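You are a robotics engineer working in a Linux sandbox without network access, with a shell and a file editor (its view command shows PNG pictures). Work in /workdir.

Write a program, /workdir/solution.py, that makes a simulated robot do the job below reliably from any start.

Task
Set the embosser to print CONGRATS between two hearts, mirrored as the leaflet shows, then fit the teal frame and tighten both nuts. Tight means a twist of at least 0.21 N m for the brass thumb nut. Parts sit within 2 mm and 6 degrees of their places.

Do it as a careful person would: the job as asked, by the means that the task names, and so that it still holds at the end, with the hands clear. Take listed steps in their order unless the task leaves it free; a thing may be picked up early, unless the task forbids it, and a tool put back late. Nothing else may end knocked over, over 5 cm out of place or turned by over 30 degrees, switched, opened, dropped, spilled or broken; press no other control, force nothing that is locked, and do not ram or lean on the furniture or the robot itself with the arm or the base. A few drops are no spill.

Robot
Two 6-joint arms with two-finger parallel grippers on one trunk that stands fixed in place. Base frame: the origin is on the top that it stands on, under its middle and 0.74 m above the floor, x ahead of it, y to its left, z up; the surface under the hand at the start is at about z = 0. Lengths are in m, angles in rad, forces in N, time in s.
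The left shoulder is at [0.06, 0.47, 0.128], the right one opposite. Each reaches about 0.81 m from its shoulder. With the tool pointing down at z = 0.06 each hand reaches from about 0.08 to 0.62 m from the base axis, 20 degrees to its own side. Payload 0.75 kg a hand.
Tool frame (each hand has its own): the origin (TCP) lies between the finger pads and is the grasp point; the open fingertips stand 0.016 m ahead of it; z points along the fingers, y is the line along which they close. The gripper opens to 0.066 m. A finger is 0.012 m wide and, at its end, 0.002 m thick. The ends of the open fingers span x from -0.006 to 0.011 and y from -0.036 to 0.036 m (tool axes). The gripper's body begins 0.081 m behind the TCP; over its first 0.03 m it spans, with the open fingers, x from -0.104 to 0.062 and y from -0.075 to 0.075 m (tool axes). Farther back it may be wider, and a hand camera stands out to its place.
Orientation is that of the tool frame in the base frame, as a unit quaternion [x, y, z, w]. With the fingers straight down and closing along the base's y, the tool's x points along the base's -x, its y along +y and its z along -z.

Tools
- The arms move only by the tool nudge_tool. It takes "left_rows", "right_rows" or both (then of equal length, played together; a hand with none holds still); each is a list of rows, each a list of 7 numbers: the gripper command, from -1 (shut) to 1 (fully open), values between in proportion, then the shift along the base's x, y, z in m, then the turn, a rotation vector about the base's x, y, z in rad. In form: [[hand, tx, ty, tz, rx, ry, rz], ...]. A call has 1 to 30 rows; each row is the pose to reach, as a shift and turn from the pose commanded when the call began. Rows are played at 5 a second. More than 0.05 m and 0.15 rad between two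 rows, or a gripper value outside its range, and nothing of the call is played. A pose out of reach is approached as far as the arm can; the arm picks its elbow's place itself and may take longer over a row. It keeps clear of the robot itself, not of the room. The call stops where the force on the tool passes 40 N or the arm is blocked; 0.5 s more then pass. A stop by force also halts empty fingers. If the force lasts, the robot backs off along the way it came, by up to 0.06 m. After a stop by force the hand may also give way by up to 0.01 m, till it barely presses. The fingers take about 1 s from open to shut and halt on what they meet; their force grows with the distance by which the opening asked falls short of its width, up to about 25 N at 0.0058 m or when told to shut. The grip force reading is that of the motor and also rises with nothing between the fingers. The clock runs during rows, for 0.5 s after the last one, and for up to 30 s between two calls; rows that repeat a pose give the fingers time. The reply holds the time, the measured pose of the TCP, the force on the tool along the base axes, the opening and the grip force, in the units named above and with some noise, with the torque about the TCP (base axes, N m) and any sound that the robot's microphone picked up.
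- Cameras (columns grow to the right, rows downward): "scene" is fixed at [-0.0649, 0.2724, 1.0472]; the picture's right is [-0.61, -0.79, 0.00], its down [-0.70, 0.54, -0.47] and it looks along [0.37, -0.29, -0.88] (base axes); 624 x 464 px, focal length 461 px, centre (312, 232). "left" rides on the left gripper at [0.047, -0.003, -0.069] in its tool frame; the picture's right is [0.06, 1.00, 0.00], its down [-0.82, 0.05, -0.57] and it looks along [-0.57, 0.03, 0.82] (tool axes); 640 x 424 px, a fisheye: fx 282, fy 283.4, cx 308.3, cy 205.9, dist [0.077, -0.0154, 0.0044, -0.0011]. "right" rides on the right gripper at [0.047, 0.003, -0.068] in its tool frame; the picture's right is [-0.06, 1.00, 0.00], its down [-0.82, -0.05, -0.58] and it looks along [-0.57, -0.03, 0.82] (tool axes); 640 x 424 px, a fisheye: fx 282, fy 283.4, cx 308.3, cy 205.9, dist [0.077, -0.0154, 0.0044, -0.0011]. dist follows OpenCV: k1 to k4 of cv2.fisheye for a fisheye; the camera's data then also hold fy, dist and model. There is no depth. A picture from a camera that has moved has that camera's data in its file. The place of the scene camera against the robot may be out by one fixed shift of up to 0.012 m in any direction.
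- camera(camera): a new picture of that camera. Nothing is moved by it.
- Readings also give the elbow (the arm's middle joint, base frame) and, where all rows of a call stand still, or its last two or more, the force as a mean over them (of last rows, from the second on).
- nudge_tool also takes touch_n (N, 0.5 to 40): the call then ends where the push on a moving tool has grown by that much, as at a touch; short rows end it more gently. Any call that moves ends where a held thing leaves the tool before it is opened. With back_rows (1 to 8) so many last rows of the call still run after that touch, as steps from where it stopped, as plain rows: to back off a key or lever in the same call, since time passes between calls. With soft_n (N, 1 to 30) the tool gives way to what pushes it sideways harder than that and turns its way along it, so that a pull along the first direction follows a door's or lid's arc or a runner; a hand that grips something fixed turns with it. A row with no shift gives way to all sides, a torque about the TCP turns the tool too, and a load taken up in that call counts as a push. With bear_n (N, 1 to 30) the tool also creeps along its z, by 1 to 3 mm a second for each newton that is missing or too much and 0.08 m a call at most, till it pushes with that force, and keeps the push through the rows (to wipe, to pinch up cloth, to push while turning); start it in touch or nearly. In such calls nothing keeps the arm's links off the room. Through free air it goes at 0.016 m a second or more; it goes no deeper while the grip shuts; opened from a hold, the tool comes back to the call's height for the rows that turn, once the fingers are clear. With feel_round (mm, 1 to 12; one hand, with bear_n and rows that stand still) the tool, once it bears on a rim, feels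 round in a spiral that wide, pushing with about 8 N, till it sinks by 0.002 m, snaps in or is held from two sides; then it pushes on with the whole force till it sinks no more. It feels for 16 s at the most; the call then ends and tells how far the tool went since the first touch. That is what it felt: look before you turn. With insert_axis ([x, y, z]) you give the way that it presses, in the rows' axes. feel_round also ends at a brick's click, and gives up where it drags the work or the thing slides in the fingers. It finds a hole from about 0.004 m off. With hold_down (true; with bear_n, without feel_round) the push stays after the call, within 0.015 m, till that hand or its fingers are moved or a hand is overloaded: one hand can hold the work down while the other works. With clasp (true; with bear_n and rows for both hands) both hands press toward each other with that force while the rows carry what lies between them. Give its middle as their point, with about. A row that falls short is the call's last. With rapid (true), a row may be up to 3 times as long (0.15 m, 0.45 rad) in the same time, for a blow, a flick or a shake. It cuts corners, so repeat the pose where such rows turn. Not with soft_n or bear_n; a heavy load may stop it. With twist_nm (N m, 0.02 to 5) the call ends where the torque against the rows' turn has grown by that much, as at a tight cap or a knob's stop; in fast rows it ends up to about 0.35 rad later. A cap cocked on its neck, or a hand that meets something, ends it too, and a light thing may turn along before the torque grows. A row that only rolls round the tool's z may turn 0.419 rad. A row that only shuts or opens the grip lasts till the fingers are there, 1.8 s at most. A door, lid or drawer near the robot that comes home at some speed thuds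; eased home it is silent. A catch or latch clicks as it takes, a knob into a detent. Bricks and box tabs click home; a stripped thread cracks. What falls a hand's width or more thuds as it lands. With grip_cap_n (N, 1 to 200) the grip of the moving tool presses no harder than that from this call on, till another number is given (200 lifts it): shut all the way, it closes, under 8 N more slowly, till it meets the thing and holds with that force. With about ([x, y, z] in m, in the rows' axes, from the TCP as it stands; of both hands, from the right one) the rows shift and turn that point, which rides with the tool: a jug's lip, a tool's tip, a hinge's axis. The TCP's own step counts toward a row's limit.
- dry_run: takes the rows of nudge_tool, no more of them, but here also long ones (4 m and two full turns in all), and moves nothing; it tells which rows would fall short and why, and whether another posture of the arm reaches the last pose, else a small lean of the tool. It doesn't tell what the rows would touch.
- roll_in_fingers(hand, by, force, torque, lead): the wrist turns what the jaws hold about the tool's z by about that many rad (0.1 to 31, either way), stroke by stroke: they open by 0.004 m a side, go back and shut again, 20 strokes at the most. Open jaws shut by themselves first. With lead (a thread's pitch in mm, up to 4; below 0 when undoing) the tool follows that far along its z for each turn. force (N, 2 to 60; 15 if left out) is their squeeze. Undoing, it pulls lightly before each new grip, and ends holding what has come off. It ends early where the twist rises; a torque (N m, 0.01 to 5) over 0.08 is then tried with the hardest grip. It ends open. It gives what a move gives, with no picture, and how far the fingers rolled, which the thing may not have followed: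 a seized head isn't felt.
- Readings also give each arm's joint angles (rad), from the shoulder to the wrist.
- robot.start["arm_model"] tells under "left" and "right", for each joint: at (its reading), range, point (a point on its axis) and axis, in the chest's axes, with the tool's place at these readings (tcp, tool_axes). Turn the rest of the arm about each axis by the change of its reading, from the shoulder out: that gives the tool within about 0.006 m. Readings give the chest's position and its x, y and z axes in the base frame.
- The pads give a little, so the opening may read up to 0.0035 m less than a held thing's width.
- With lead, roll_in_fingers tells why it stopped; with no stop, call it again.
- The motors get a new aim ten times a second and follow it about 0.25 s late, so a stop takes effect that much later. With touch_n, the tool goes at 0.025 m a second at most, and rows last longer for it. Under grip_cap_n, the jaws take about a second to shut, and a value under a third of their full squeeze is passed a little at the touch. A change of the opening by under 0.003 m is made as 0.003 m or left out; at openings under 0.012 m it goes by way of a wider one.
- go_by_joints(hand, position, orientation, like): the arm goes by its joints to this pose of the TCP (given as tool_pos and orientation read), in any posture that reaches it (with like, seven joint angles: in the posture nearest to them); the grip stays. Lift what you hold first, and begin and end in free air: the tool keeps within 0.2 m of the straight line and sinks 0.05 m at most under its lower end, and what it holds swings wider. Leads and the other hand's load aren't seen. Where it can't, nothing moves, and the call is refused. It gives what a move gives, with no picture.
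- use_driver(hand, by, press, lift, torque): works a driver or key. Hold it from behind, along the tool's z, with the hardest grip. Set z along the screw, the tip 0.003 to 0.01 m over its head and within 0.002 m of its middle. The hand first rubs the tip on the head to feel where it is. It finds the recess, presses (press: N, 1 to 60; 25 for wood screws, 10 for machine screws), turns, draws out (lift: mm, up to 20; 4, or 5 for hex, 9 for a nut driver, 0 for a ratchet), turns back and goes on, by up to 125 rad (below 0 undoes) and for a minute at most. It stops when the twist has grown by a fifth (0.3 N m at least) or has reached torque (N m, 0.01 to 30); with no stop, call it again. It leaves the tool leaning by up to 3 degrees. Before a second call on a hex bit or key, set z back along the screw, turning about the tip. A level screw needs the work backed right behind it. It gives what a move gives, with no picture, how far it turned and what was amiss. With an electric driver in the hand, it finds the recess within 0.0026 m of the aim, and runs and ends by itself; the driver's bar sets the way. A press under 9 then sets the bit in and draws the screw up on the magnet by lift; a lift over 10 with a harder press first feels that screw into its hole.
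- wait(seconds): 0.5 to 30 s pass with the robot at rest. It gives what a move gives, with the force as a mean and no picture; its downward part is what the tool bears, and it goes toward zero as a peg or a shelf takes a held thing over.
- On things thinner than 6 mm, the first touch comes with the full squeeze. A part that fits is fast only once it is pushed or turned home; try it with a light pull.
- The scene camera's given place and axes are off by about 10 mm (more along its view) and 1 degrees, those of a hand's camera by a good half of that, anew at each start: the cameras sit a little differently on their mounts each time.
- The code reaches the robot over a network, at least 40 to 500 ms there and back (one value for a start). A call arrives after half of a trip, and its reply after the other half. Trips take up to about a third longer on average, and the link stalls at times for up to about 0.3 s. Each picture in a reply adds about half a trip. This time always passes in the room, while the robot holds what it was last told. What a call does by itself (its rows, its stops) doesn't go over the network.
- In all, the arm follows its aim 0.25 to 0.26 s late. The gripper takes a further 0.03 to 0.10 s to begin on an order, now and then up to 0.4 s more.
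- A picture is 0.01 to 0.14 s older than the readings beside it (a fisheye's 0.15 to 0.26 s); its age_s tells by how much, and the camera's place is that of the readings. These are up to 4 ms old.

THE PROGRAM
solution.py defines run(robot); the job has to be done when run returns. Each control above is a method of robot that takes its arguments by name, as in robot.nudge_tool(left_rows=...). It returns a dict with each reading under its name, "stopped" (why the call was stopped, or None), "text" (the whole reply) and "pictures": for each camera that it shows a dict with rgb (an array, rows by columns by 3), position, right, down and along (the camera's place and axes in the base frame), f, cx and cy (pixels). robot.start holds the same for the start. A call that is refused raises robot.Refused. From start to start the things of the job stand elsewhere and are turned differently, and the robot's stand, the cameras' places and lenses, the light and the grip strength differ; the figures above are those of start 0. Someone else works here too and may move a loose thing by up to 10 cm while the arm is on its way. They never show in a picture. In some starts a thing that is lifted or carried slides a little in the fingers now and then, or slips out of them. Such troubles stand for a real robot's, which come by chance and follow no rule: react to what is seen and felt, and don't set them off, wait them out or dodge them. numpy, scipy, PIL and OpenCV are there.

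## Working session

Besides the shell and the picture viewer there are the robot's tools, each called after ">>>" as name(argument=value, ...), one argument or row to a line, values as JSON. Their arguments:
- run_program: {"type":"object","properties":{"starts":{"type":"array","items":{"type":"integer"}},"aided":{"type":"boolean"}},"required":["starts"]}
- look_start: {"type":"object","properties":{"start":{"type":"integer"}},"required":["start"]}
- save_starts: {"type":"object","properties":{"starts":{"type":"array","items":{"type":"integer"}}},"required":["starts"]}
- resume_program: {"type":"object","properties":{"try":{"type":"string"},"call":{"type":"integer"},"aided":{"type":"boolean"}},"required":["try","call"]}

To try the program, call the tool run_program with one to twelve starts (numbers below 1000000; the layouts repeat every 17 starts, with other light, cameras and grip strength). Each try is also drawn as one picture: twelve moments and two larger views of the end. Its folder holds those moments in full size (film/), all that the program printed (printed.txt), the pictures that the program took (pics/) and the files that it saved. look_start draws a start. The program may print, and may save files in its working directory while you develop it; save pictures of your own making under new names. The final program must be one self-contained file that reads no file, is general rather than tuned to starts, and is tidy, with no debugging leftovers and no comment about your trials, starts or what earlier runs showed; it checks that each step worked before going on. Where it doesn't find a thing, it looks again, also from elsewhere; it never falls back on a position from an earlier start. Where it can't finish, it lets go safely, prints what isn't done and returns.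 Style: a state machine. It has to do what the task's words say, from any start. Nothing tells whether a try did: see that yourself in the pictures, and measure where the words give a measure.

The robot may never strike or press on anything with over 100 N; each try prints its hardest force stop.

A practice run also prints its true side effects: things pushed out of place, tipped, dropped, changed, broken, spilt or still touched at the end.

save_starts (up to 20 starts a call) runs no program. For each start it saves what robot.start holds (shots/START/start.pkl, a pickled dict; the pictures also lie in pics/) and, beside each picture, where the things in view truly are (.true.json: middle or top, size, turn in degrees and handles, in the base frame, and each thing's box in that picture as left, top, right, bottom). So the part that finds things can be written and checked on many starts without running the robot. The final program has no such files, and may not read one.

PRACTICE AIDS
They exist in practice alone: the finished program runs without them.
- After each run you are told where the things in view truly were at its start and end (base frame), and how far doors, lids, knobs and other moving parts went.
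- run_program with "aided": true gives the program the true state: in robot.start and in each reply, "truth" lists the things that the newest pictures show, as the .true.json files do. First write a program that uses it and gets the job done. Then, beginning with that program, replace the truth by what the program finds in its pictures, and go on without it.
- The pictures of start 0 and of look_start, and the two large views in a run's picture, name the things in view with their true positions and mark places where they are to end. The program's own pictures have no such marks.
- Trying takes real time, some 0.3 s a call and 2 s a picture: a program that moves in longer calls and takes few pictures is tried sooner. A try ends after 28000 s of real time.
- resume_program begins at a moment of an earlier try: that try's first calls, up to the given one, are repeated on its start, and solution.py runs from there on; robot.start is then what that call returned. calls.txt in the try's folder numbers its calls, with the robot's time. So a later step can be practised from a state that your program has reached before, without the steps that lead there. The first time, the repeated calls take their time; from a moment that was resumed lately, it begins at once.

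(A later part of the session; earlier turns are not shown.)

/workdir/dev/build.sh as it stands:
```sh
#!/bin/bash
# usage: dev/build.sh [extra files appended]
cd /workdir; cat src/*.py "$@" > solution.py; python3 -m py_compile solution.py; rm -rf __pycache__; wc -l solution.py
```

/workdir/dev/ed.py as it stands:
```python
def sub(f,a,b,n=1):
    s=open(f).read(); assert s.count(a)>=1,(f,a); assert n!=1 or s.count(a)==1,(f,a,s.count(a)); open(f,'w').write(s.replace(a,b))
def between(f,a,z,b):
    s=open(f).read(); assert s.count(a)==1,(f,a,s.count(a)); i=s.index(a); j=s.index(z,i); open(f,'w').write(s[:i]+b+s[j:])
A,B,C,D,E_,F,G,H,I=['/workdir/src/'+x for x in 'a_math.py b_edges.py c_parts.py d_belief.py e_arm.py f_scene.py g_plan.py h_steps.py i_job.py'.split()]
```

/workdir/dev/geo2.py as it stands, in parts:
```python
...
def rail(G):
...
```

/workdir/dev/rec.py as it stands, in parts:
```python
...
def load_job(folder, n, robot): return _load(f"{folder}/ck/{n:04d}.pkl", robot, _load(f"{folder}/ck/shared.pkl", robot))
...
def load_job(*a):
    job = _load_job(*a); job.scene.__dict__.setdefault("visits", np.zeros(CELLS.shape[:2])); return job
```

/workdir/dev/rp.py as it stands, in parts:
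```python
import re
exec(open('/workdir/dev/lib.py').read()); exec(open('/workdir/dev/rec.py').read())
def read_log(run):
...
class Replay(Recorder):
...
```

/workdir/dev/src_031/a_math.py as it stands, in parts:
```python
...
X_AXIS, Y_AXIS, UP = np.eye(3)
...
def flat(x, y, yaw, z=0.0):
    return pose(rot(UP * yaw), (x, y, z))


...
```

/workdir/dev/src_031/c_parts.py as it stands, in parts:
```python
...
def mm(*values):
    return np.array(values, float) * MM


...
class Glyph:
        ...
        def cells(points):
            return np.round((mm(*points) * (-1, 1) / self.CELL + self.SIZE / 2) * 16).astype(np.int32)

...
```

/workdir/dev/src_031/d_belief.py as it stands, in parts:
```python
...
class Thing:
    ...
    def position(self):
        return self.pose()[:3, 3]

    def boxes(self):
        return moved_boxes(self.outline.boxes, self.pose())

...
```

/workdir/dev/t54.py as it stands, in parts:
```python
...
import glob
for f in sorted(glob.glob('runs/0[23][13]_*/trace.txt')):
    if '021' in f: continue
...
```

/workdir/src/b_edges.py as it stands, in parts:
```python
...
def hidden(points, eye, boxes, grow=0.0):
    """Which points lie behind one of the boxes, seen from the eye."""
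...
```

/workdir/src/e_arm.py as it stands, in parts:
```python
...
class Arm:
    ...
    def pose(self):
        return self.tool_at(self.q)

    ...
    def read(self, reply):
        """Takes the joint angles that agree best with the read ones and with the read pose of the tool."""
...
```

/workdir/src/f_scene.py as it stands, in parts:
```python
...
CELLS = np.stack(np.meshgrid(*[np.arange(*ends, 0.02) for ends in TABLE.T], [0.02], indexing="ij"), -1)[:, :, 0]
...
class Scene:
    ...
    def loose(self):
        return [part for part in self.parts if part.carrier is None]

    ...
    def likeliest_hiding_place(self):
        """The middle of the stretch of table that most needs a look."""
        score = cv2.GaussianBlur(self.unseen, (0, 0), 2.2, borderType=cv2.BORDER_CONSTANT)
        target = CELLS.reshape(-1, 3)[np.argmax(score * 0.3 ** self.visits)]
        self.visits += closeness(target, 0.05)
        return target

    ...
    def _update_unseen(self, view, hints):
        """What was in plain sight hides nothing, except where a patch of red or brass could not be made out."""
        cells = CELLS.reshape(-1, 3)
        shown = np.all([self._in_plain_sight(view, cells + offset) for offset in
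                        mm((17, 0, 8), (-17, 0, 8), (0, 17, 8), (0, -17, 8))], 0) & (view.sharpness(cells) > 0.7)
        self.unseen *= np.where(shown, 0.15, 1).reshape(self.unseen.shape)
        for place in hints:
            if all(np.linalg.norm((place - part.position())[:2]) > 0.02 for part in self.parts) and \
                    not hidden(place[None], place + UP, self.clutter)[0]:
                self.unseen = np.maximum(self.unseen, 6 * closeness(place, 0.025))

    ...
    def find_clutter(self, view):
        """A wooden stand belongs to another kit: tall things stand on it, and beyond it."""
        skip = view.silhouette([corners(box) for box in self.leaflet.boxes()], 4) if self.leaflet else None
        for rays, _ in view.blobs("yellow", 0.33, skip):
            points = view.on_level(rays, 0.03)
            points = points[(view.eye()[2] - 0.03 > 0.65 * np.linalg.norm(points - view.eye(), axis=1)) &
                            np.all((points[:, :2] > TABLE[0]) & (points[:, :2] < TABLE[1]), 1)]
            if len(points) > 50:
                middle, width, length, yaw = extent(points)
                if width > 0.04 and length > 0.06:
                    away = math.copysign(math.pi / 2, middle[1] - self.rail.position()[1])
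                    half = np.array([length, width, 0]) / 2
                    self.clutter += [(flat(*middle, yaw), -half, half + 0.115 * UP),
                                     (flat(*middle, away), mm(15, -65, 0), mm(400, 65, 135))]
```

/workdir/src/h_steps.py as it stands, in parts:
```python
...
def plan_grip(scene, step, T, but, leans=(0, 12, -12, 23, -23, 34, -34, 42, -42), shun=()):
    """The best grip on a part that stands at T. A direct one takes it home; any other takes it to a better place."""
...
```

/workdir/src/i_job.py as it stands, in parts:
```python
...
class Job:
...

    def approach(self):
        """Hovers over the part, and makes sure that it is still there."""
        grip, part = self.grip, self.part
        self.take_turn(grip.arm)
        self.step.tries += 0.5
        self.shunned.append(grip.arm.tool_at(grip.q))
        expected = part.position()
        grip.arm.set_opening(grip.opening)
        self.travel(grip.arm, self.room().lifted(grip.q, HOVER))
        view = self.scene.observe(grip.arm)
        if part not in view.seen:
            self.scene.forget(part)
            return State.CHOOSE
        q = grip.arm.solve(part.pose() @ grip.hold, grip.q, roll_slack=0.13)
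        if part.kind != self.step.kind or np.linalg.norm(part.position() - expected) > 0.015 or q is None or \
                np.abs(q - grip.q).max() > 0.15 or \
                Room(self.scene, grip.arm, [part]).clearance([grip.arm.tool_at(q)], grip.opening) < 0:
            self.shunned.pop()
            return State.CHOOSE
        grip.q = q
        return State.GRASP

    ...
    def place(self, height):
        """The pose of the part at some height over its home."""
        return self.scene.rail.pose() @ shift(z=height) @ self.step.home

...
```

```bash
cd /workdir; python3 - <<'EOF'
exec(open('dev/ed.py').read())
sub(F,'''            if all(np.linalg.norm((place - part.position())[:2]) > 0.02 for part in self.parts) and \\
                    not hidden(place[None], place + UP, self.clutter)[0]:
''','''            if all(np.linalg.norm((place - part.position())[:2]) > 0.02 for part in self.parts):
''')
between(F,'        score = cv2.GaussianBlur(self.unseen','        self.visits += ','''        cells = CELLS.reshape(-1, 3)
        covered = hidden(cells, 100 * UP, self.clutter + self.leaflet.boxes()).reshape(self.unseen.shape)
        score = cv2.GaussianBlur(self.unseen * ~covered, (0, 0), 2.2, borderType=cv2.BORDER_CONSTANT)
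        target = cells[np.argmax(score * 0.3 ** self.visits)]
''')
EOF
cat > dev/t57.py <<'EOF'
import sys; sys.path.insert(0,'/workdir/dev')
from rp import *
np.set_printoptions(precision=2)
for f in sorted(glob.glob('runs/0[23][13]_*/trace.txt')):
    if '021' in f: continue
    L=open(f).read().split('\n'); run=f.split('/')[1]
    n=[int(l.split()[0]) for l in L if ' approach ' in l][0]
    job=load_job('runs/'+run,n,Replay.__new__(Replay)); sc=job.scene
    parts=[p for p in sc.loose() if p.position()[1]>0.05]
    steps={s.kind:s for s in job.steps}
    old=[plan_grip(sc,steps[p.kind],p.pose(),[p]) if p.kind in steps else 0 for p in parts]
    for B_,lo,hi in list(sc.clutter): sc.clutter.append((flat(*B_[:2,3],math.copysign(math.pi/2,B_[1,3]-sc.rail.position()[1])),mm(15,-65,0),mm(400,65,135)))
    new=[plan_grip(sc,steps[p.kind],p.pose(),[p]) if p.kind in steps else 0 for p in parts]
    print(run,'clutter y',np.array([B_[1,3] for B_,_,_ in sc.clutter[:len(sc.clutter)//2]]),[(p.kind,round(a.cost,1) if a else a,round(b.cost,1) if b else b) for p,a,b in zip(parts,old,new) if a!=0 and (not a or not b or b.cost>a.cost+.01)].__repr__().replace('np.float64',''),flush=True)
EOF
python3 dev/t57.py
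```

```text
023_start1 clutter y [0.22 0.26 0.21 0.25] []
023_start10 clutter y [0.21 0.24 0.22 0.21] []
023_start11 clutter y [0.26 0.26 0.21] []
023_start12 clutter y [0.23 0.26 0.26 0.21] []
023_start2 clutter y [0.25 0.23 0.22] []
023_start3 clutter y [0.23 0.26 0.26 0.22] []
023_start4 clutter y [0.21 0.26 0.24] []
023_start5 clutter y [0.23 0.21 0.2  0.21] []
023_start6 clutter y [0.26 0.25 0.23] []
023_start7 clutter y [0.2  0.23 0.21 0.21] []
023_start8 clutter y [0.23 0.26 0.24] []
023_start9 clutter y [0.21 0.23 0.19 0.21] []
031_start13 clutter y [0.22 0.26 0.24] []
031_start14 clutter y [0.22 0.27 0.24] []
031_start15 clutter y [0.11 0.18 0.17 0.19 0.17 0.17] [('♥', (15.7), (17.4))]
031_start16 clutter y [0.26 0.25 0.21] [('G', (13.8), (15.4)), ('♥', None, None)]
031_start34 clutter y [0.24 0.26 0.22] [('C', (13.8), (15.3)), ('G', (15.3), None)]
031_start36 clutter y [0.24 0.23 0.21] []
031_start37 clutter y [0.23 0.26 0.26 0.21] [('G', (13.7), (14.1))]
031_start38 clutter y [0.21 0.26] []
031_start40 clutter y [0.22 0.26 0.26 0.22] []
031_start41 clutter y [0.21 0.26 0.22 0.2 ] []
031_start42 clutter y [0.21 0.26 0.23] []
031_start44 clutter y [0.21 0.24 0.22 0.21] []
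```

```bash
cd /workdir; sed -i 's/mm(15, -65, 0), mm(400, 65, 135)/mm(70, -60, 0), mm(400, 60, 135)/' src/f_scene.py; sed -i 's/mm(15,-65,0),mm(400,65,135)/mm(70,-60,0),mm(400,60,135)/' dev/t57.py; python3 dev/t57.py | grep -v '\[\]$'; dev/build.sh dev/rec.py; rm -rf dev/src_033; cp -r src dev/src_033
```

```text
031_start16 clutter y [0.26 0.25 0.21] [('♥', None, None)]
2222 solution.py
```

>>> run_program(
  starts=[51,52,55,56,58,60,61,62,63,65,66,67],
  aided=true,
)

```text
start 51: the program ran to its end; ended at 1704 s after 629 calls; force stops 0; side effects: none; picture: runs/033_start51/film.png
truly, at the start (base frame, m): embosser rail middle [0.312, -0.127, 0.021], turned -89.0 degrees; heart tile middle [0.224, -0.059, 0.013], turned 88.0 degrees; letter c tile middle [0.252, 0.169, 0.013], turned -141.0 degrees; letter o tile middle [0.213, -0.189, 0.013], turned -85.0 degrees; letter n tile middle [0.226, 0.067, 0.013], turned 113.0 degrees; letter g tile middle [0.25, 0.225, 0.013], turned -159.0 degrees; letter r tile middle [0.17, -0.336, 0.013], turned -38.0 degrees; letter a tile middle [0.094, -0.205, 0.013], turned -20.0 degrees; letter t tile middle [0.166, -0.389, 0.013], turned -26.0 degrees; letter s tile middle [0.146, -0.136, 0.013], turned -135.0 degrees; heart tile middle [0.103, 0.011, 0.013], turned -133.0 degrees; clamp frame middle [0.4, -0.142, 0.005], turned -88.0 degrees; brass thumb nut middle [0.292, 0.106, 0.009], turned -1.0 degrees; brass thumb nut middle [0.277, -0.343, 0.009], turned -9.0 degrees; spacer sleeve middle [0.379, 0.234, 0.066], turned -90.0 degrees; brass bush middle [0.317, 0.234, 0.027], turned -90.0 degrees
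truly, at the end (base frame, m): embosser rail middle [0.312, -0.126, 0.021], turned -90.0 degrees; heart tile middle [0.312, -0.221, 0.027], turned -90.0 degrees; letter c tile middle [0.312, -0.2, 0.027], turned -90.0 degrees; letter o tile middle [0.312, -0.179, 0.027], turned -90.0 degrees; letter n tile middle [0.312, -0.158, 0.027], turned 90.0 degrees; letter g tile middle [0.312, -0.137, 0.027], turned -90.0 degrees; letter r tile middle [0.312, -0.116, 0.027], turned -90.0 degrees; letter a tile middle [0.312, -0.094, 0.027], turned -90.0 degrees; letter t tile middle [0.312, -0.074, 0.027], turned -90.0 degrees; letter s tile middle [0.312, -0.053, 0.027], turned 90.0 degrees; heart tile middle [0.312, -0.032, 0.027], turned -90.0 degrees; clamp frame middle [0.311, -0.126, 0.025], turned -90.0 degrees; brass thumb nut middle [0.313, 0.017, 0.039], turned -66.0 degrees; brass thumb nut middle [0.312, -0.269, 0.039], turned 161.0 degrees; drive roller middle [0.379, 0.296, 0.068], turned -90.0 degrees; letter p tile middle [0.343, -0.35, 0.013], turned -97.0 degrees
truly, parts that move: pink fudge box inner wall turns from 90 (shut) to 0 (open) degrees: -0 at the start, -0 to -0 on the way, -0 at the end
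GRASP: the right arm fell short
APPROACH: the right arm fell short
APPROACH: the right arm fell short
APPROACH: the right arm fell short
APPROACH: the right arm fell short
APPROACH: the right arm fell short
APPROACH: the right arm fell short
APPROACH: the right arm fell short
APPROACH: the right arm fell short
the right nut holds a twist of 0.28 N m
the left nut holds a twist of 0.28 N m
the job is done
errors [array([ 1.1,  0.1, -0.3, -2.2,  1.2, -2.7]), array([-0.6, -0. , -0.1,  0.7,  3.1,  1.2])] clock 1703.5

start 52: the program ran to its end; ended at 1514 s after 592 calls; force stops 0; side effects: none; picture: runs/033_start52/film.png
truly, at the start (base frame, m): embosser rail middle [0.301, -0.098, 0.021], turned -95.0 degrees; heart tile middle [0.181, 0.106, 0.013], turned 96.0 degrees; letter c tile middle [0.134, -0.292, 0.013], turned 25.0 degrees; letter o tile middle [0.195, -0.187, 0.013], turned -36.0 degrees; letter n tile middle [0.202, -0.02, 0.013], turned -112.0 degrees; letter g tile middle [0.16, 0.062, 0.013], turned -6.0 degrees; letter r tile middle [0.431, -0.468, 0.013], turned 11.0 degrees; letter a tile middle [0.161, -0.139, 0.013], turned -134.0 degrees; letter t tile middle [0.377, -0.477, 0.013], turned 66.0 degrees; letter s tile middle [0.174, -0.093, 0.013], turned -167.0 degrees; heart tile middle [0.27, 0.139, 0.013], turned 31.0 degrees; clamp frame middle [0.387, -0.123, 0.005], turned -88.0 degrees; brass thumb nut middle [0.398, 0.092, 0.009], turned 82.0 degrees; brass thumb nut middle [0.405, -0.379, 0.009], turned -153.0 degrees; spacer sleeve middle [0.379, 0.234, 0.066], turned -90.0 degrees; brass bush middle [0.317, 0.234, 0.027], turned -90.0 degrees
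truly, at the end (base frame, m): embosser rail middle [0.293, -0.097, 0.021], turned -94.0 degrees; heart tile middle [0.286, -0.191, 0.027], turned -94.0 degrees; letter c tile middle [0.288, -0.17, 0.027], turned -94.0 degrees; letter o tile middle [0.289, -0.149, 0.027], turned -94.0 degrees; letter n tile middle [0.291, -0.128, 0.027], turned 86.0 degrees; letter g tile middle [0.293, -0.107, 0.027], turned -94.0 degrees; letter r tile middle [0.294, -0.086, 0.027], turned -95.0 degrees; letter a tile middle [0.295, -0.066, 0.027], turned -94.0 degrees; letter t tile middle [0.297, -0.044, 0.027], turned -94.0 degrees; letter s tile middle [0.298, -0.024, 0.027], turned 86.0 degrees; heart tile middle [0.3, -0.003, 0.027], turned -94.0 degrees; clamp frame middle [0.294, -0.096, 0.025], turned -94.0 degrees; brass thumb nut middle [0.304, 0.046, 0.039], turned 9.0 degrees; brass thumb nut middle [0.283, -0.239, 0.039], turned 18.0 degrees; drive roller middle [0.379, 0.296, 0.068], turned -90.0 degrees; letter p tile middle [0.343, -0.35, 0.013], turned -97.0 degrees
truly, parts that move: pink fudge box inner wall turns from 90 (shut) to 0 (open) degrees: -0 at the start, -0 to -0 on the way, -0 at the end; pink fudge box left front ear turns from 90 (shut) to 0 (open) degrees: -0 at the start, -0 to -0 on the way, -0 at the end
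the right nut holds a twist of 0.28 N m
the left nut holds a twist of 0.28 N m
the job is done
errors [array([ 0. ,  0.1,  0. , -1.1, -0.5, -0.9]), array([-1.1, -0.5,  0.6,  3.2, -1.3, -0.4])] clock 1513.9

start 55: the program ran to its end; ended at 361 s after 165 calls; force stops 0; side effects: none; picture: runs/033_start55/film.png
truly, at the start (base frame, m): embosser rail middle [0.306, -0.111, 0.021], turned -90.0 degrees; heart tile middle [0.17, -0.013, 0.013], turned -70.0 degrees; letter c tile middle [0.346, -0.506, 0.013], turned -105.0 degrees; letter o tile middle [0.116, -0.335, 0.013], turned 176.0 degrees; letter n tile middle [0.225, -0.216, 0.013], turned -37.0 degrees; letter g tile middle [0.425, 0.165, 0.013], turned 170.0 degrees; letter r tile middle [0.13, -0.266, 0.013], turned -7.0 degrees; letter a tile middle [0.215, -0.166, 0.013], turned 62.0 degrees; letter t tile middle [0.231, -0.328, 0.013], turned 167.0 degrees; letter s tile middle [0.169, -0.069, 0.013], turned -146.0 degrees; heart tile middle [0.306, 0.117, 0.013], turned -130.0 degrees; clamp frame middle [0.393, -0.145, 0.005], turned -90.0 degrees; brass thumb nut middle [0.376, 0.089, 0.009], turned 16.0 degrees; brass thumb nut middle [0.285, -0.368, 0.009], turned 85.0 degrees; paper crimper leaflet middle [0.539, 0.475, 0.133], turned -90.0 degrees; hand wheel middle [0.403, 0.475, 0.014], turned 90.0 degrees
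truly, at the end (base frame, m): embosser rail middle [0.306, -0.111, 0.021], turned -90.0 degrees; heart tile middle [0.169, 0.012, 0.013], turned -66.0 degrees; letter c tile middle [0.346, -0.506, 0.013], turned -105.0 degrees; letter o tile middle [0.116, -0.335, 0.013], turned 176.0 degrees; letter n tile middle [0.225, -0.216, 0.013], turned -37.0 degrees; letter g tile middle [0.425, 0.165, 0.013], turned 170.0 degrees; letter r tile middle [0.13, -0.266, 0.013], turned -7.0 degrees; letter a tile middle [0.215, -0.166, 0.013], turned 62.0 degrees; letter t tile middle [0.231, -0.328, 0.013], turned 167.0 degrees; letter s tile middle [0.169, -0.069, 0.013], turned -146.0 degrees; heart tile middle [0.306, 0.117, 0.013], turned -130.0 degrees; clamp frame middle [0.393, -0.145, 0.005], turned -90.0 degrees; brass thumb nut middle [0.376, 0.089, 0.009], turned 16.0 degrees; brass thumb nut middle [0.285, -0.368, 0.009], turned 85.0 degrees; hand wheel middle [0.403, 0.475, 0.014], turned 90.0 degrees; drive roller middle [0.379, 0.296, 0.068], turned -90.0 degrees
truly, parts that move: pink fudge box inner wall turns from 90 (shut) to 0 (open) degrees: -0 at the start, -0 to -0 on the way, -0 at the end
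GRASP: the fingers did not close on the part for tile 1 (heart)
GRASP: the fingers did not close on the part for tile 1 (heart)
GRASP: the fingers did not close on the part for tile 1 (heart)
GRASP: the fingers did not close on the part for tile 1 (heart)
not done: tile 1 (heart)
not done: tile 2 (C)
not done: tile 3 (O)
not done: tile 4 (N)
not done: tile 5 (G)
not done: tile 6 (R)
not done: tile 7 (A)
not done: tile 8 (T)
not done: tile 9 (S)
not done: tile 10 (heart)
not done: the frame
not done: the right nut
not done: the left nut
tile 1 (heart) could not be fitted
errors [array([ 0.6, -0.2, -1.2, -1. ,  1.3, -0.3]), array([-1.7, -0.6,  0.4,  3.5,  1.1, -1.1])] clock 360.5

start 56: the program ran to its end; ended at 1251 s after 534 calls; force stops 0; side effects: none; picture: runs/033_start56/film.png
truly, at the start (base frame, m): embosser rail middle [0.344, -0.213, 0.021], turned 92.0 degrees; heart tile middle [0.138, -0.164, 0.013], turned -142.0 degrees; letter c tile middle [0.303, -0.426, 0.013], turned 82.0 degrees; letter o tile middle [0.25, -0.557, 0.013], turned -41.0 degrees; letter n tile middle [0.253, -0.168, 0.013], turned -50.0 degrees; letter g tile middle [0.226, 0.041, 0.013], turned -110.0 degrees; letter r tile middle [0.198, -0.265, 0.013], turned -140.0 degrees; letter a tile middle [0.277, -0.09, 0.013], turned 146.0 degrees; letter t tile middle [0.319, -0.503, 0.013], turned -87.0 degrees; letter s tile middle [0.153, -0.106, 0.013], turned 108.0 degrees; heart tile middle [0.34, -0.002, 0.013], turned 93.0 degrees; clamp frame middle [0.455, -0.178, 0.005], turned -91.0 degrees; brass thumb nut middle [0.491, 0.113, 0.009], turned -20.0 degrees; brass thumb nut middle [0.467, -0.392, 0.009], turned 103.0 degrees; idle roller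 middle [0.429, 0.604, 0.061], turned -90.0 degrees; hand wheel middle [0.453, 0.425, 0.014], turned 90.0 degrees
truly, at the end (base frame, m): embosser rail middle [0.341, -0.213, 0.021], turned 91.0 degrees; heart tile middle [0.34, -0.119, 0.027], turned -89.0 degrees; letter c tile middle [0.342, -0.286, 0.027], turned -89.0 degrees; letter o tile middle [0.341, -0.266, 0.027], turned -89.0 degrees; letter n tile middle [0.341, -0.245, 0.027], turned -89.0 degrees; letter g tile middle [0.341, -0.223, 0.027], turned -89.0 degrees; letter r tile middle [0.34, -0.203, 0.027], turned -89.0 degrees; letter a tile middle [0.34, -0.182, 0.027], turned -89.0 degrees; letter t tile middle [0.34, -0.161, 0.027], turned -89.0 degrees; letter s tile middle [0.34, -0.14, 0.027], turned 91.0 degrees; heart tile middle [0.342, -0.307, 0.027], turned -89.0 degrees; clamp frame middle [0.34, -0.213, 0.025], turned -90.0 degrees; brass thumb nut middle [0.339, -0.07, 0.039], turned 154.0 degrees; brass thumb nut middle [0.343, -0.356, 0.039], turned -111.0 degrees; bearing plate middle [0.243, 0.425, 0.005], turned -90.0 degrees; steel thumb nut middle [0.283, 0.565, 0.009], turned 90.0 degrees
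truly, parts that move: pink fudge box inner wall turns from 90 (shut) to 0 (open) degrees: -0 at the start, -0 to -0 on the way, -0 at the end; pink fudge box wall top turns from 90 (shut) to 0 (open) degrees: -0 at the start, -0 to -0 on the way, -0 at the end
the right nut holds a twist of 0.28 N m
the left nut holds a twist of 0.28 N m
not seen in its place at the end: tile 1 (heart)
errors [array([ 0.9,  0.2, -0.2, -2.8, -0.2,  3.5]), array([-0.6,  0.2, -1. ,  1.7,  0.8,  1.3])] clock 1251.2

start 58: the program ran to its end; ended at 1363 s after 592 calls; force stops 0; side effects: none; picture: runs/033_start58/film.png
truly, at the start (base frame, m): embosser rail middle [0.355, -0.181, 0.021], turned -84.0 degrees; heart tile middle [0.251, -0.18, 0.013], turned -143.0 degrees; letter c tile middle [0.211, -0.428, 0.013], turned -33.0 degrees; letter o tile middle [0.139, -0.213, 0.013], turned -131.0 degrees; letter n tile middle [0.182, 0.054, 0.013], turned 150.0 degrees; letter g tile middle [0.241, -0.006, 0.013], turned -6.0 degrees; letter r tile middle [0.306, -0.438, 0.013], turned 150.0 degrees; letter a tile middle [0.353, -0.456, 0.013], turned -148.0 degrees; letter t tile middle [0.497, -0.486, 0.013], turned -20.0 degrees; letter s tile middle [0.415, 0.099, 0.013], turned -122.0 degrees; heart tile middle [0.145, -0.132, 0.013], turned 14.0 degrees; clamp frame middle [0.443, -0.195, 0.005], turned -90.0 degrees; brass thumb nut middle [0.44, 0.003, 0.009], turned 176.0 degrees; brass thumb nut middle [0.408, -0.485, 0.009], turned 143.0 degrees; idle roller middle [0.429, 0.604, 0.061], turned -90.0 degrees; hand wheel middle [0.453, 0.425, 0.014], turned 90.0 degrees
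truly, at the end (base frame, m): embosser rail middle [0.351, -0.18, 0.021], turned -85.0 degrees; heart tile middle [0.359, -0.274, 0.027], turned -85.0 degrees; letter c tile middle [0.357, -0.253, 0.027], turned -85.0 degrees; letter o tile middle [0.355, -0.232, 0.027], turned 95.0 degrees; letter n tile middle [0.353, -0.211, 0.027], turned 95.0 degrees; letter g tile middle [0.351, -0.191, 0.027], turned -85.0 degrees; letter r tile middle [0.35, -0.17, 0.027], turned -85.0 degrees; letter a tile middle [0.349, -0.148, 0.027], turned -85.0 degrees; letter t tile middle [0.347, -0.128, 0.027], turned -86.0 degrees; letter s tile middle [0.345, -0.107, 0.027], turned 94.0 degrees; heart tile middle [0.343, -0.086, 0.027], turned -85.0 degrees; clamp frame middle [0.351, -0.179, 0.025], turned -85.0 degrees; brass thumb nut middle [0.339, -0.038, 0.039], turned 119.0 degrees; brass thumb nut middle [0.363, -0.323, 0.039], turned -34.0 degrees; bearing plate middle [0.243, 0.425, 0.005], turned -90.0 degrees; letter p tile middle [0.393, -0.4, 0.013], turned -97.0 degrees
truly, parts that move: pink fudge box inner wall turns from 90 (shut) to 0 (open) degrees: -0 at the start, -0 to -0 on the way, -0 at the end
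the right nut holds a twist of 0.26 N m
the left nut holds a twist of 0.26 N m
the job is done
errors [array([-0.3,  0.1, -0.3,  0.2,  0.5,  0.9]), array([ 0.1, -0. , -0.4,  0.5, -0.5, -3.5])] clock 1363.3

start 60: the program ran to its end; ended at 1278 s after 594 calls; force stops 0; side effects: none; picture: runs/033_start60/film.png
truly, at the start (base frame, m): embosser rail middle [0.319, -0.17, 0.021], turned -88.0 degrees; heart tile middle [0.163, -0.049, 0.013], turned 27.0 degrees; letter c tile middle [0.187, -0.185, 0.013], turned 54.0 degrees; letter o tile middle [0.043, -0.204, 0.013], turned 0.0 degrees; letter n tile middle [0.232, -0.133, 0.013], turned 80.0 degrees; letter g tile middle [0.21, -0.08, 0.013], turned 63.0 degrees; letter r tile middle [0.144, -0.366, 0.013], turned -46.0 degrees; letter a tile middle [0.194, 0.059, 0.013], turned 13.0 degrees; letter t tile middle [0.18, -0.246, 0.013], turned -158.0 degrees; letter s tile middle [0.236, 0.035, 0.013], turned -157.0 degrees; heart tile middle [0.21, -0.473, 0.013], turned 116.0 degrees; clamp frame middle [0.4, -0.19, 0.005], turned -91.0 degrees; brass thumb nut middle [0.307, 0.069, 0.009], turned 85.0 degrees; brass thumb nut middle [0.414, -0.405, 0.009], turned 115.0 degrees; paper crimper leaflet middle [0.539, 0.425, 0.133], turned -90.0 degrees; idle roller middle [0.379, 0.604, 0.061], turned -90.0 degrees
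truly, at the end (base frame, m): embosser rail middle [0.312, -0.172, 0.021], turned -89.0 degrees; heart tile middle [0.314, -0.266, 0.027], turned -89.0 degrees; letter c tile middle [0.314, -0.246, 0.027], turned -88.0 degrees; letter o tile middle [0.313, -0.224, 0.027], turned -88.0 degrees; letter n tile middle [0.313, -0.203, 0.027], turned 92.0 degrees; letter g tile middle [0.312, -0.182, 0.027], turned -89.0 degrees; letter r tile middle [0.311, -0.162, 0.027], turned -89.0 degrees; letter a tile middle [0.311, -0.14, 0.027], turned -88.0 degrees; letter t tile middle [0.31, -0.12, 0.027], turned -89.0 degrees; letter s tile middle [0.31, -0.098, 0.027], turned 91.0 degrees; heart tile middle [0.309, -0.077, 0.027], turned -89.0 degrees; clamp frame middle [0.311, -0.171, 0.025], turned -88.0 degrees; brass thumb nut middle [0.308, -0.029, 0.039], turned -127.0 degrees; brass thumb nut middle [0.315, -0.315, 0.039], turned -70.0 degrees; idle roller middle [0.379, 0.604, 0.061], turned -90.0 degrees; letter p tile middle [0.343, -0.4, 0.013], turned -97.0 degrees
the right nut holds a twist of 0.26 N m
the left nut holds a twist of 0.28 N m
the job is done
errors [array([ 0.9,  0.3, -0.4, -2. , -0.2, -2.2]), array([-0.4, -0.4, -0.1,  0.9,  0. ,  3.5])] clock 1278.1

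start 61: the program ran to its end; ended at 1417 s after 693 calls; force stops 0; side effects: none; picture: runs/033_start61/film.png
truly, at the start (base frame, m): embosser rail middle [0.358, -0.174, 0.021], turned -87.0 degrees; heart tile middle [0.273, 0.137, 0.013], turned 170.0 degrees; letter c tile middle [0.457, -0.507, 0.013], turned -123.0 degrees; letter o tile middle [0.229, -0.245, 0.013], turned 102.0 degrees; letter n tile middle [0.318, 0.025, 0.013], turned -21.0 degrees; letter g tile middle [0.336, 0.115, 0.013], turned -31.0 degrees; letter r tile middle [0.16, -0.139, 0.013], turned 152.0 degrees; letter a tile middle [0.226, -0.149, 0.013], turned 46.0 degrees; letter t tile middle [0.162, -0.331, 0.013], turned 124.0 degrees; letter s tile middle [0.26, -0.095, 0.013], turned 48.0 degrees; heart tile middle [0.251, -0.504, 0.013], turned -5.0 degrees; clamp frame middle [0.449, -0.186, 0.005], turned -90.0 degrees; brass thumb nut middle [0.403, 0.051, 0.009], turned -123.0 degrees; brass thumb nut middle [0.356, -0.466, 0.009], turned 92.0 degrees; idle roller middle [0.429, 0.604, 0.061], turned -90.0 degrees; hand wheel middle [0.453, 0.425, 0.014], turned 90.0 degrees
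truly, at the end (base frame, m): embosser rail middle [0.358, -0.172, 0.021], turned -87.0 degrees; heart tile middle [0.353, -0.078, 0.027], turned -86.0 degrees; letter c tile middle [0.363, -0.245, 0.027], turned -86.0 degrees; letter o tile middle [0.361, -0.224, 0.027], turned 94.0 degrees; letter n tile middle [0.36, -0.203, 0.027], turned -86.0 degrees; letter g tile middle [0.359, -0.182, 0.027], turned -86.0 degrees; letter r tile middle [0.358, -0.162, 0.027], turned -87.0 degrees; letter a tile middle [0.356, -0.141, 0.027], turned -86.0 degrees; letter t tile middle [0.355, -0.12, 0.027], turned -86.0 degrees; letter s tile middle [0.354, -0.099, 0.027], turned -87.0 degrees; heart tile middle [0.364, -0.266, 0.027], turned -86.0 degrees; clamp frame middle [0.358, -0.171, 0.025], turned -87.0 degrees; brass thumb nut middle [0.35, -0.03, 0.039], turned -56.0 degrees; brass thumb nut middle [0.367, -0.315, 0.039], turned -90.0 degrees; bearing plate middle [0.243, 0.425, 0.005], turned -90.0 degrees; steel thumb nut middle [0.283, 0.565, 0.009], turned 90.0 degrees
truly, parts that move: pink fudge box inner wall turns from 90 (shut) to 0 (open) degrees: -0 at the start, -0 to -0 on the way, -0 at the end; pink fudge box left front ear turns from 90 (shut) to 0 (open) degrees: -0 at the start, -0 to -0 on the way, -0 at the end
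the right nut holds a twist of 0.28 N m
the left nut holds a twist of 0.28 N m
the job is done
errors [array([-1. , -0.3, -0. ,  3.7, -1.4, -0.3]), array([ 1.2, -0.2,  0.3, -4.4, -1.4,  1.5])] clock 1417.1

start 62: the program ran to its end; ended at 1221 s after 541 calls; force stops 0; side effects: none; picture: runs/033_start62/film.png
truly, at the start (base frame, m): embosser rail middle [0.365, -0.082, 0.021], turned 94.0 degrees; heart tile middle [0.134, -0.093, 0.013], turned -25.0 degrees; letter c tile middle [0.219, -0.224, 0.013], turned -35.0 degrees; letter o tile middle [0.296, -0.106, 0.013], turned 154.0 degrees; letter n tile middle [0.327, 0.129, 0.013], turned 178.0 degrees; letter g tile middle [0.276, -0.209, 0.013], turned -57.0 degrees; letter r tile middle [0.221, -0.344, 0.013], turned -157.0 degrees; letter a tile middle [0.268, -0.409, 0.013], turned -19.0 degrees; letter t tile middle [0.388, -0.355, 0.013], turned 136.0 degrees; letter s tile middle [0.256, -0.019, 0.013], turned -146.0 degrees; heart tile middle [0.196, -0.109, 0.013], turned 37.0 degrees; clamp frame middle [0.477, -0.122, 0.005], turned -96.0 degrees; brass thumb nut middle [0.585, 0.172, 0.009], turned -168.0 degrees; brass thumb nut middle [0.503, -0.414, 0.009], turned 92.0 degrees; letter e tile middle [0.288, -0.265, 0.013], turned -86.0 degrees; brass bush middle [0.417, 0.234, 0.027], turned -90.0 degrees
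truly, at the end (base frame, m): embosser rail middle [0.368, -0.081, 0.021], turned 94.0 degrees; heart tile middle [0.361, 0.013, 0.027], turned -86.0 degrees; letter c tile middle [0.373, -0.154, 0.027], turned -86.0 degrees; letter o tile middle [0.372, -0.133, 0.027], turned 94.0 degrees; letter n tile middle [0.37, -0.113, 0.027], turned 94.0 degrees; letter g tile middle [0.368, -0.092, 0.027], turned -86.0 degrees; letter r tile middle [0.367, -0.071, 0.027], turned -86.0 degrees; letter a tile middle [0.366, -0.05, 0.027], turned -86.0 degrees; letter t tile middle [0.364, -0.029, 0.027], turned -86.0 degrees; letter s tile middle [0.363, -0.008, 0.027], turned 94.0 degrees; heart tile middle [0.374, -0.175, 0.027], turned -86.0 degrees; clamp frame middle [0.368, -0.08, 0.025], turned -86.0 degrees; brass thumb nut middle [0.358, 0.061, 0.039], turned 104.0 degrees; brass thumb nut middle [0.378, -0.224, 0.039], turned 96.0 degrees; steel thumb nut middle [0.333, 0.335, 0.009], turned 90.0 degrees; brass bush middle [0.417, 0.296, 0.027], turned -90.0 degrees
truly, parts that move: pink fudge box inner wall turns from 90 (shut) to 0 (open) degrees: -0 at the start, -0 to -0 on the way, -0 at the end; pink fudge box wall top turns from 90 (shut) to 0 (open) degrees: -0 at the start, -0 to -0 on the way, -0 at the end
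the right nut holds a twist of 0.28 N m
the left nut holds a twist of 0.28 N m
the job is done
errors [array([ 2.1, -0.2,  0.2, -4.3, -2.2,  0.6]), array([ 0.6,  0.3, -0.6, -2.3,  0.4,  2.4])] clock 1221.3

start 63: the program ran to its end; ended at 1320 s after 580 calls; force stops 0; side effects: none; picture: runs/033_start63/film.png
truly, at the start (base frame, m): embosser rail middle [0.364, -0.134, 0.021], turned -88.0 degrees; heart tile middle [0.26, -0.012, 0.013], turned 3.0 degrees; letter c tile middle [0.175, -0.258, 0.013], turned 53.0 degrees; letter o tile middle [0.555, -0.422, 0.013], turned 34.0 degrees; letter n tile middle [0.374, 0.08, 0.013], turned 173.0 degrees; letter g tile middle [0.189, -0.122, 0.013], turned 48.0 degrees; letter r tile middle [0.266, -0.43, 0.013], turned 4.0 degrees; letter a tile middle [0.269, -0.334, 0.013], turned -88.0 degrees; letter t tile middle [0.501, -0.475, 0.013], turned -98.0 degrees; letter s tile middle [0.271, 0.053, 0.013], turned -75.0 degrees; heart tile middle [0.134, -0.084, 0.013], turned 167.0 degrees; clamp frame middle [0.443, -0.145, 0.005], turned -90.0 degrees; brass thumb nut middle [0.441, 0.108, 0.009], turned 105.0 degrees; brass thumb nut middle [0.336, -0.405, 0.009], turned -100.0 degrees; hand wheel middle [0.453, 0.475, 0.014], turned 90.0 degrees; paper crimper leaflet middle [0.589, 0.475, 0.133], turned -90.0 degrees
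truly, at the end (base frame, m): embosser rail middle [0.351, -0.131, 0.021], turned -85.0 degrees; heart tile middle [0.359, -0.225, 0.027], turned -85.0 degrees; letter c tile middle [0.358, -0.204, 0.027], turned -85.0 degrees; letter o tile middle [0.356, -0.183, 0.027], turned 95.0 degrees; letter n tile middle [0.354, -0.162, 0.027], turned 95.0 degrees; letter g tile middle [0.352, -0.142, 0.027], turned -85.0 degrees; letter r tile middle [0.35, -0.121, 0.027], turned -85.0 degrees; letter a tile middle [0.348, -0.1, 0.027], turned -85.0 degrees; letter t tile middle [0.346, -0.078, 0.027], turned -85.0 degrees; letter s tile middle [0.344, -0.058, 0.027], turned -84.0 degrees; heart tile middle [0.343, -0.037, 0.027], turned -85.0 degrees; clamp frame middle [0.351, -0.131, 0.025], turned -85.0 degrees; brass thumb nut middle [0.338, 0.011, 0.039], turned 48.0 degrees; brass thumb nut middle [0.364, -0.273, 0.039], turned 79.0 degrees; bearing plate middle [0.243, 0.475, 0.005], turned -90.0 degrees; steel thumb nut middle [0.283, 0.335, 0.009], turned 90.0 degrees
truly, parts that move: pink fudge box inner wall turns from 90 (shut) to 0 (open) degrees: -0 at the start, -0 to -0 on the way, -0 at the end; pink fudge box wall top turns from 90 (shut) to 0 (open) degrees: -0 at the start, -0 to -0 on the way, -0 at the end; pink fudge box left front ear turns from 90 (shut) to 0 (open) degrees: -0 at the start, -0 to -0 on the way, -0 at the end
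the right nut holds a twist of 0.28 N m
the left nut holds a twist of 0.28 N m
the job is done
errors [array([-0.5,  0.1, -0.4,  0.4,  1.6, -5.2]), array([ 1.3,  0. , -0.2, -2.5, -1.1,  2.1])] clock 1320.1

start 65: the program ran to its end; ended at 1437 s after 643 calls; force stops 0; side effects: none; picture: runs/033_start65/film.png
truly, at the start (base frame, m): embosser rail middle [0.295, -0.152, 0.021], turned -90.0 degrees; heart tile middle [0.161, -0.185, 0.013], turned -8.0 degrees; letter c tile middle [0.229, -0.344, 0.013], turned 136.0 degrees; letter o tile middle [0.217, -0.181, 0.013], turned 24.0 degrees; letter n tile middle [0.187, 0.06, 0.013], turned 120.0 degrees; letter g tile middle [0.424, 0.093, 0.013], turned 23.0 degrees; letter r tile middle [0.189, -0.131, 0.013], turned -25.0 degrees; letter a tile middle [0.22, -0.035, 0.013], turned -98.0 degrees; letter t tile middle [0.162, -0.36, 0.013], turned 125.0 degrees; letter s tile middle [0.146, -0.012, 0.013], turned 141.0 degrees; heart tile middle [0.388, 0.138, 0.013], turned -110.0 degrees; clamp frame middle [0.398, -0.163, 0.005], turned -88.0 degrees; brass thumb nut middle [0.287, 0.092, 0.009], turned 128.0 degrees; brass thumb nut middle [0.395, -0.398, 0.009], turned -142.0 degrees; spacer sleeve middle [0.379, 0.234, 0.066], turned -90.0 degrees; brass bush middle [0.317, 0.234, 0.027], turned -90.0 degrees
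truly, at the end (base frame, m): embosser rail middle [0.296, -0.154, 0.021], turned -94.0 degrees; heart tile middle [0.289, -0.248, 0.027], turned -94.0 degrees; letter c tile middle [0.291, -0.227, 0.027], turned -94.0 degrees; letter o tile middle [0.292, -0.206, 0.027], turned -93.0 degrees; letter n tile middle [0.294, -0.185, 0.027], turned 86.0 degrees; letter g tile middle [0.295, -0.165, 0.027], turned -94.0 degrees; letter r tile middle [0.296, -0.143, 0.027], turned -94.0 degrees; letter a tile middle [0.297, -0.123, 0.027], turned -94.0 degrees; letter t tile middle [0.299, -0.101, 0.027], turned -94.0 degrees; letter s tile middle [0.301, -0.08, 0.027], turned 86.0 degrees; heart tile middle [0.301, -0.06, 0.027], turned -94.0 degrees; clamp frame middle [0.296, -0.154, 0.025], turned -94.0 degrees; brass thumb nut middle [0.305, -0.011, 0.039], turned 121.0 degrees; brass thumb nut middle [0.286, -0.297, 0.039], turned -91.0 degrees; hand wheel middle [0.403, 0.475, 0.014], turned 90.0 degrees; drive roller middle [0.379, 0.296, 0.068], turned -90.0 degrees
truly, parts that move: pink fudge box inner wall turns from 90 (shut) to 0 (open) degrees: -0 at the start, -0 to -0 on the way, -0 at the end
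the right nut holds a twist of 0.28 N m
the left nut holds a twist of 0.28 N m
the job is done
errors [array([-1.3, -0.2, -0. ,  4.3,  0.1, -0.5]), array([ 0.3, -0.5,  0.9, -2. ,  0.6,  2.5])] clock 1436.8

start 66: the program ran to its end; ended at 1417 s after 567 calls; force stops 0; side effects: none; picture: runs/033_start66/film.png
truly, at the start (base frame, m): embosser rail middle [0.301, -0.255, 0.021], turned -85.0 degrees; heart tile middle [0.257, 0.139, 0.013], turned -81.0 degrees; letter c tile middle [0.256, 0.019, 0.013], turned 59.0 degrees; letter o tile middle [0.191, -0.317, 0.013], turned 135.0 degrees; letter n tile middle [0.106, -0.187, 0.013], turned -40.0 degrees; letter g tile middle [0.082, -0.312, 0.013], turned 160.0 degrees; letter r tile middle [0.189, -0.221, 0.013], turned 7.0 degrees; letter a tile middle [0.316, -0.526, 0.013], turned 85.0 degrees; letter t tile middle [0.253, -0.526, 0.013], turned -31.0 degrees; letter s tile middle [0.159, -0.159, 0.013], turned 10.0 degrees; heart tile middle [0.208, -0.074, 0.013], turned 141.0 degrees; clamp frame middle [0.399, -0.279, 0.005], turned -90.0 degrees; brass thumb nut middle [0.346, 0.04, 0.009], turned 71.0 degrees; brass thumb nut middle [0.469, -0.502, 0.009], turned -147.0 degrees; idle roller middle [0.379, 0.554, 0.061], turned -90.0 degrees; paper crimper leaflet middle [0.539, 0.375, 0.133], turned -90.0 degrees
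truly, at the end (base frame, m): embosser rail middle [0.298, -0.256, 0.021], turned -85.0 degrees; heart tile middle [0.29, -0.162, 0.027], turned -85.0 degrees; letter c tile middle [0.304, -0.329, 0.027], turned -86.0 degrees; letter o tile middle [0.302, -0.308, 0.027], turned -85.0 degrees; letter n tile middle [0.3, -0.288, 0.027], turned -85.0 degrees; letter g tile middle [0.299, -0.266, 0.027], turned -85.0 degrees; letter r tile middle [0.297, -0.246, 0.027], turned -86.0 degrees; letter a tile middle [0.295, -0.225, 0.027], turned -85.0 degrees; letter t tile middle [0.294, -0.204, 0.027], turned -85.0 degrees; letter s tile middle [0.292, -0.183, 0.027], turned -86.0 degrees; heart tile middle [0.305, -0.35, 0.027], turned -85.0 degrees; clamp frame middle [0.297, -0.256, 0.025], turned -85.0 degrees; brass thumb nut middle [0.287, -0.114, 0.039], turned -167.0 degrees; brass thumb nut middle [0.31, -0.399, 0.039], turned -84.0 degrees; idle roller middle [0.379, 0.554, 0.061], turned -90.0 degrees; brass bush middle [0.317, 0.554, 0.027], turned -90.0 degrees
the right nut holds a twist of 0.28 N m
the left nut holds a twist of 0.28 N m
the job is done
errors [array([ 1.9,  0. ,  0.1, -3.7, -0.9,  1.9]), array([-2. , -0.9,  0.8,  4.2,  1.6,  5.3])] clock 1416.4

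start 67: the program ran to its end; ended at 1378 s after 620 calls; force stops 0; side effects: none; picture: runs/033_start67/film.png
truly, at the start (base frame, m): embosser rail middle [0.403, -0.158, 0.021], turned -89.0 degrees; heart tile middle [0.232, -0.081, 0.013], turned -135.0 degrees; letter c tile middle [0.33, -0.128, 0.013], turned 48.0 degrees; letter o tile middle [0.367, -0.447, 0.013], turned -110.0 degrees; letter n tile middle [0.533, 0.11, 0.013], turned -153.0 degrees; letter g tile middle [0.453, 0.151, 0.013], turned -66.0 degrees; letter r tile middle [0.569, -0.435, 0.013], turned -160.0 degrees; letter a tile middle [0.295, -0.312, 0.013], turned 111.0 degrees; letter t tile middle [0.229, -0.432, 0.013], turned 170.0 degrees; letter s tile middle [0.337, 0.118, 0.013], turned -165.0 degrees; heart tile middle [0.296, -0.184, 0.013], turned 30.0 degrees; clamp frame middle [0.49, -0.159, 0.005], turned -83.0 degrees; brass thumb nut middle [0.427, 0.036, 0.009], turned 89.0 degrees; brass thumb nut middle [0.463, -0.422, 0.009], turned -171.0 degrees; letter p tile middle [0.443, -0.35, 0.013], turned -97.0 degrees; letter e tile middle [0.288, -0.265, 0.013], turned -86.0 degrees
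truly, at the end (base frame, m): embosser rail middle [0.38, -0.163, 0.021], turned -82.0 degrees; heart tile middle [0.366, -0.07, 0.027], turned -82.0 degrees; letter c tile middle [0.39, -0.236, 0.027], turned -82.0 degrees; letter o tile middle [0.387, -0.215, 0.027], turned -82.0 degrees; letter n tile middle [0.384, -0.194, 0.027], turned 98.0 degrees; letter g tile middle [0.381, -0.174, 0.027], turned -82.0 degrees; letter r tile middle [0.378, -0.153, 0.027], turned -82.0 degrees; letter a tile middle [0.375, -0.132, 0.027], turned -82.0 degrees; letter t tile middle [0.372, -0.112, 0.027], turned -82.0 degrees; letter s tile middle [0.369, -0.09, 0.027], turned 98.0 degrees; heart tile middle [0.393, -0.256, 0.027], turned -82.0 degrees; clamp frame middle [0.38, -0.162, 0.025], turned -82.0 degrees; brass thumb nut middle [0.36, -0.022, 0.039], turned 60.0 degrees; brass thumb nut middle [0.4, -0.305, 0.039], turned 14.0 degrees; steel thumb nut middle [0.333, 0.335, 0.009], turned 90.0 degrees; letter p tile middle [0.443, -0.35, 0.013], turned -97.0 degrees
truly, parts that move: pink fudge box inner wall turns from 90 (shut) to 0 (open) degrees: -0 at the start, -0 to -0 on the way, -0 at the end; pink fudge box wall top turns from 90 (shut) to 0 (open) degrees: -0 at the start, -0 to -0 on the way, -0 at the end
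the right nut holds a twist of 0.28 N m
the left nut holds a twist of 0.28 N m
the job is done
errors [array([ 0.1, -0. ,  0.3, -4. ,  1.6, -2. ]), array([ 1.4,  0.4, -1.4, -0. , -2.8,  1.6])] clock 1378.2
```

```bash
cd /workdir; awk '/approach/{p=1} p' runs/033_start55/trace.txt | cut -c1-170 | grep -v choose | head -36; grep -A3 -B3 -m3 STOP runs/033_start51/trace.txt | cut -c1-170;  grep '^   grip' runs/033_start51/trace.txt | sed -n 12,24p | cut -c1-150
```

```text
32 t=66 approach tile 1 (heart) left
   pic 36 right rail:120/140 frame:68/73 parts TPR[S][♥]EANOnC♥nG
36 t=81 grasp tile 1 (heart) right
   STOP the fingers did not close on the part for tile 1 (heart)
39 t=88 recover tile 1 (heart) right
   pic 42 right rail:114/136 frame:68/73 parts TPR[S][♥]EANOnC♥nG
   grip right [168.9 -11.3  -0.2] direct True cost 3.6 open 0.038 q [1.33, 0.53, 1.51, 0.01, 1.1, -0.6] cpu 1.0
42 t=92 approach tile 1 (heart) right
   pic 46 right rail:62/75 parts TPR[S][♥]EANOnC♥nG
46 t=102 grasp tile 1 (heart) right
   STOP the fingers did not close on the part for tile 1 (heart)
48 t=108 recover tile 1 (heart) right
   pic 51 right rail:53/68 parts TPR[S][♥]EANOnC♥nG
   grip left [162.5 -10.2  -0. ] direct False cost 12.2 open 0.038 q [1.4, 0.6, 1.38, -0.07, 1.14, -1.37] cpu 0.8
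51 t=112 approach tile 1 (heart) right
   pic 56 left rail:26/26! parts TPRS[♥]E[A]NOnC♥nG
56 t=130 grasp tile 1 (heart) left
   opening 0.0166
59 t=138 relay tile 1 (heart) left
   pic 61 left rail:77/78 ♥:58/62 parts TPR[S]E[A]NOnC♥nG held [-0.1  1.  -1.4  2.9 -3.9 -1. ]
   grip right [169.3  10.1   0. ] direct True cost 0.4 open 0.038 q [1.33, 0.58, 1.42, 0.02, 1.14, 2.53] cpu 0.6
65 t=150 approach tile 1 (heart) left
   pic 70 right rail:125/152 frame:81/86 parts TPRS[♥]EANOnC♥nG
70 t=167 grasp tile 1 (heart) right
   STOP the fingers did not close on the part for tile 1 (heart)
74 t=174 recover tile 1 (heart) right
   pic 77 right rail:114/147 frame:75/81 parts TPR[S][♥]EANOnC♥nG
   grip right [169.1  10.7  -0. ] direct True cost 3.6 open 0.038 q [1.34, 0.6, 1.39, 0.02, 1.15, -0.61] cpu 0.6
77 t=178 approach tile 1 (heart) right
   pic 81 right rail:40/53 parts TPRS[♥]EANOnC[♥]nG
81 t=188 grasp tile 1 (heart) right
   STOP the fingers did not close on the part for tile 1 (heart)
84 t=195 recover tile 1 (heart) right
   pic 87 right rail:36/46 parts TPRS[♥]EANOnC[♥]nG
   grip left [163.8  11.9  -0. ] direct False cost 12.2 open 0.038 q [1.38, 0.53, 1.5, -0.06, 1.09, -1.36] cpu 0.6
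87 t=198 approach tile 1 (heart) right
207 t=548 approach tile 8 (T) right
   pic 210 right rail:11/11! parts PnS[E]♥[T]n
210 t=558 grasp tile 8 (T) right
   STOP the right arm fell short
211 t=560 recover tile 8 (T) right
   pic 214 right rail:39/43 frame:6/6! parts PnS[E]♥[T]n
214 t=565 choose tile 8 (T) right
   grip right [ 162.5 -389.5   -0. ] direct False cost 17.8 open 0.038 q [0.87, -0.03, 2.5, -0.11, 1.24, 2.99] cpu 0.3
214 t=565 approach tile 8 (T) right
   STOP the right arm fell short
216 t=572 recover tile 8 (T) right
   pic 218 right frame:6/17! parts PnSE♥[T]n
218 t=573 choose tile 8 (T) right
   grip right [ 162.5 -389.3   -0.1] direct False cost 24.9 open 0.038 q [0.06, 0.03, 2.54, 0.4, 1.24, 0.34] cpu 0.5
218 t=573 approach tile 8 (T) right
   STOP the right arm fell short
220 t=578 recover tile 8 (T) right
   pic 222 right frame:5/17! parts PnSE♥[T]n
222 t=579 choose tile 8 (T) right
   grip right [ 162.5 -389.5   -0. ] direct False cost 17.8 open 0.038 q [0.87, -0.03, 2.5, -0.11, 1.24, 2.99] cpu 0.3
   grip right [ 162.5 -389.3   -0.1] direct False cost 24.9 open 0.038 q [0.06, 0.03, 2.54, 0.4, 1.24, 0.34] cpu 0.5
   grip right [ 162.5 -389.4   -0.2] direct False cost 30.4 open 0.038 q [0.83, -0.17, 2.58, -0.08, 1.1, -0.15] cpu 0.4
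   grip right [ 162.4 -389.4   -0.2] direct False cost 32.6 open 0.038 q [0.86, -0.03, 2.5, -0.1, 1.24, 2.99] cpu 0.6
   grip right [ 162.5 -389.5   -0.2] direct False cost 33.5 open 0.038 q [0.07, 0.0, 2.55, 0.4, 1.24, -2.79] cpu 0.5
   grip right [ 162.7 -389.5   -0.3] direct False cost 38.5 open 0.038 q [0.06, 0.03, 2.54, 0.4, 1.24, 0.34] cpu 0.4
   grip right [ 162.7 -389.6   -0.3] direct False cost 45.3 open 0.038 q [0.83, -0.17, 2.58, -0.08, 1.1, -0.16] cpu 0.4
   grip right [ 162.7 -389.5   -0.4] direct False cost 46.5 open 0.038 q [0.07, 0.01, 2.55, 0.4, 1.25, -2.79] cpu 0.4
   grip right [ 162.9 -389.4   -0.3] direct False cost 48.2 open 0.038 q [0.86, -0.03, 2.5, -0.11, 1.23, 2.99] cpu 0.4
   grip right [170.3 -64.5   0. ] direct True cost 0.7 open 0.038 q [1.28, 0.37, 1.76, 0.04, 0.99, 1.76] cpu 0.1
   grip right [ 138.9 -136.8   -0.6] direct True cost 0.3 open 0.038 q [1.31, 0.17, 2.08, 0.04, 0.87, 0.6] cpu 0.2
   grip left [95.2 10.7 -0.1] direct False cost 15.3 open 0.038 q [1.4, 0.73, 1.18, 0.22, 1.51, 0.57] cpu 0.9
   grip left [139.8  11.1   0. ] direct True cost 0.2 open 0.038 q [1.42, 0.52, 1.52, -0.01, 1.06, -0.95] cpu 0.1
```

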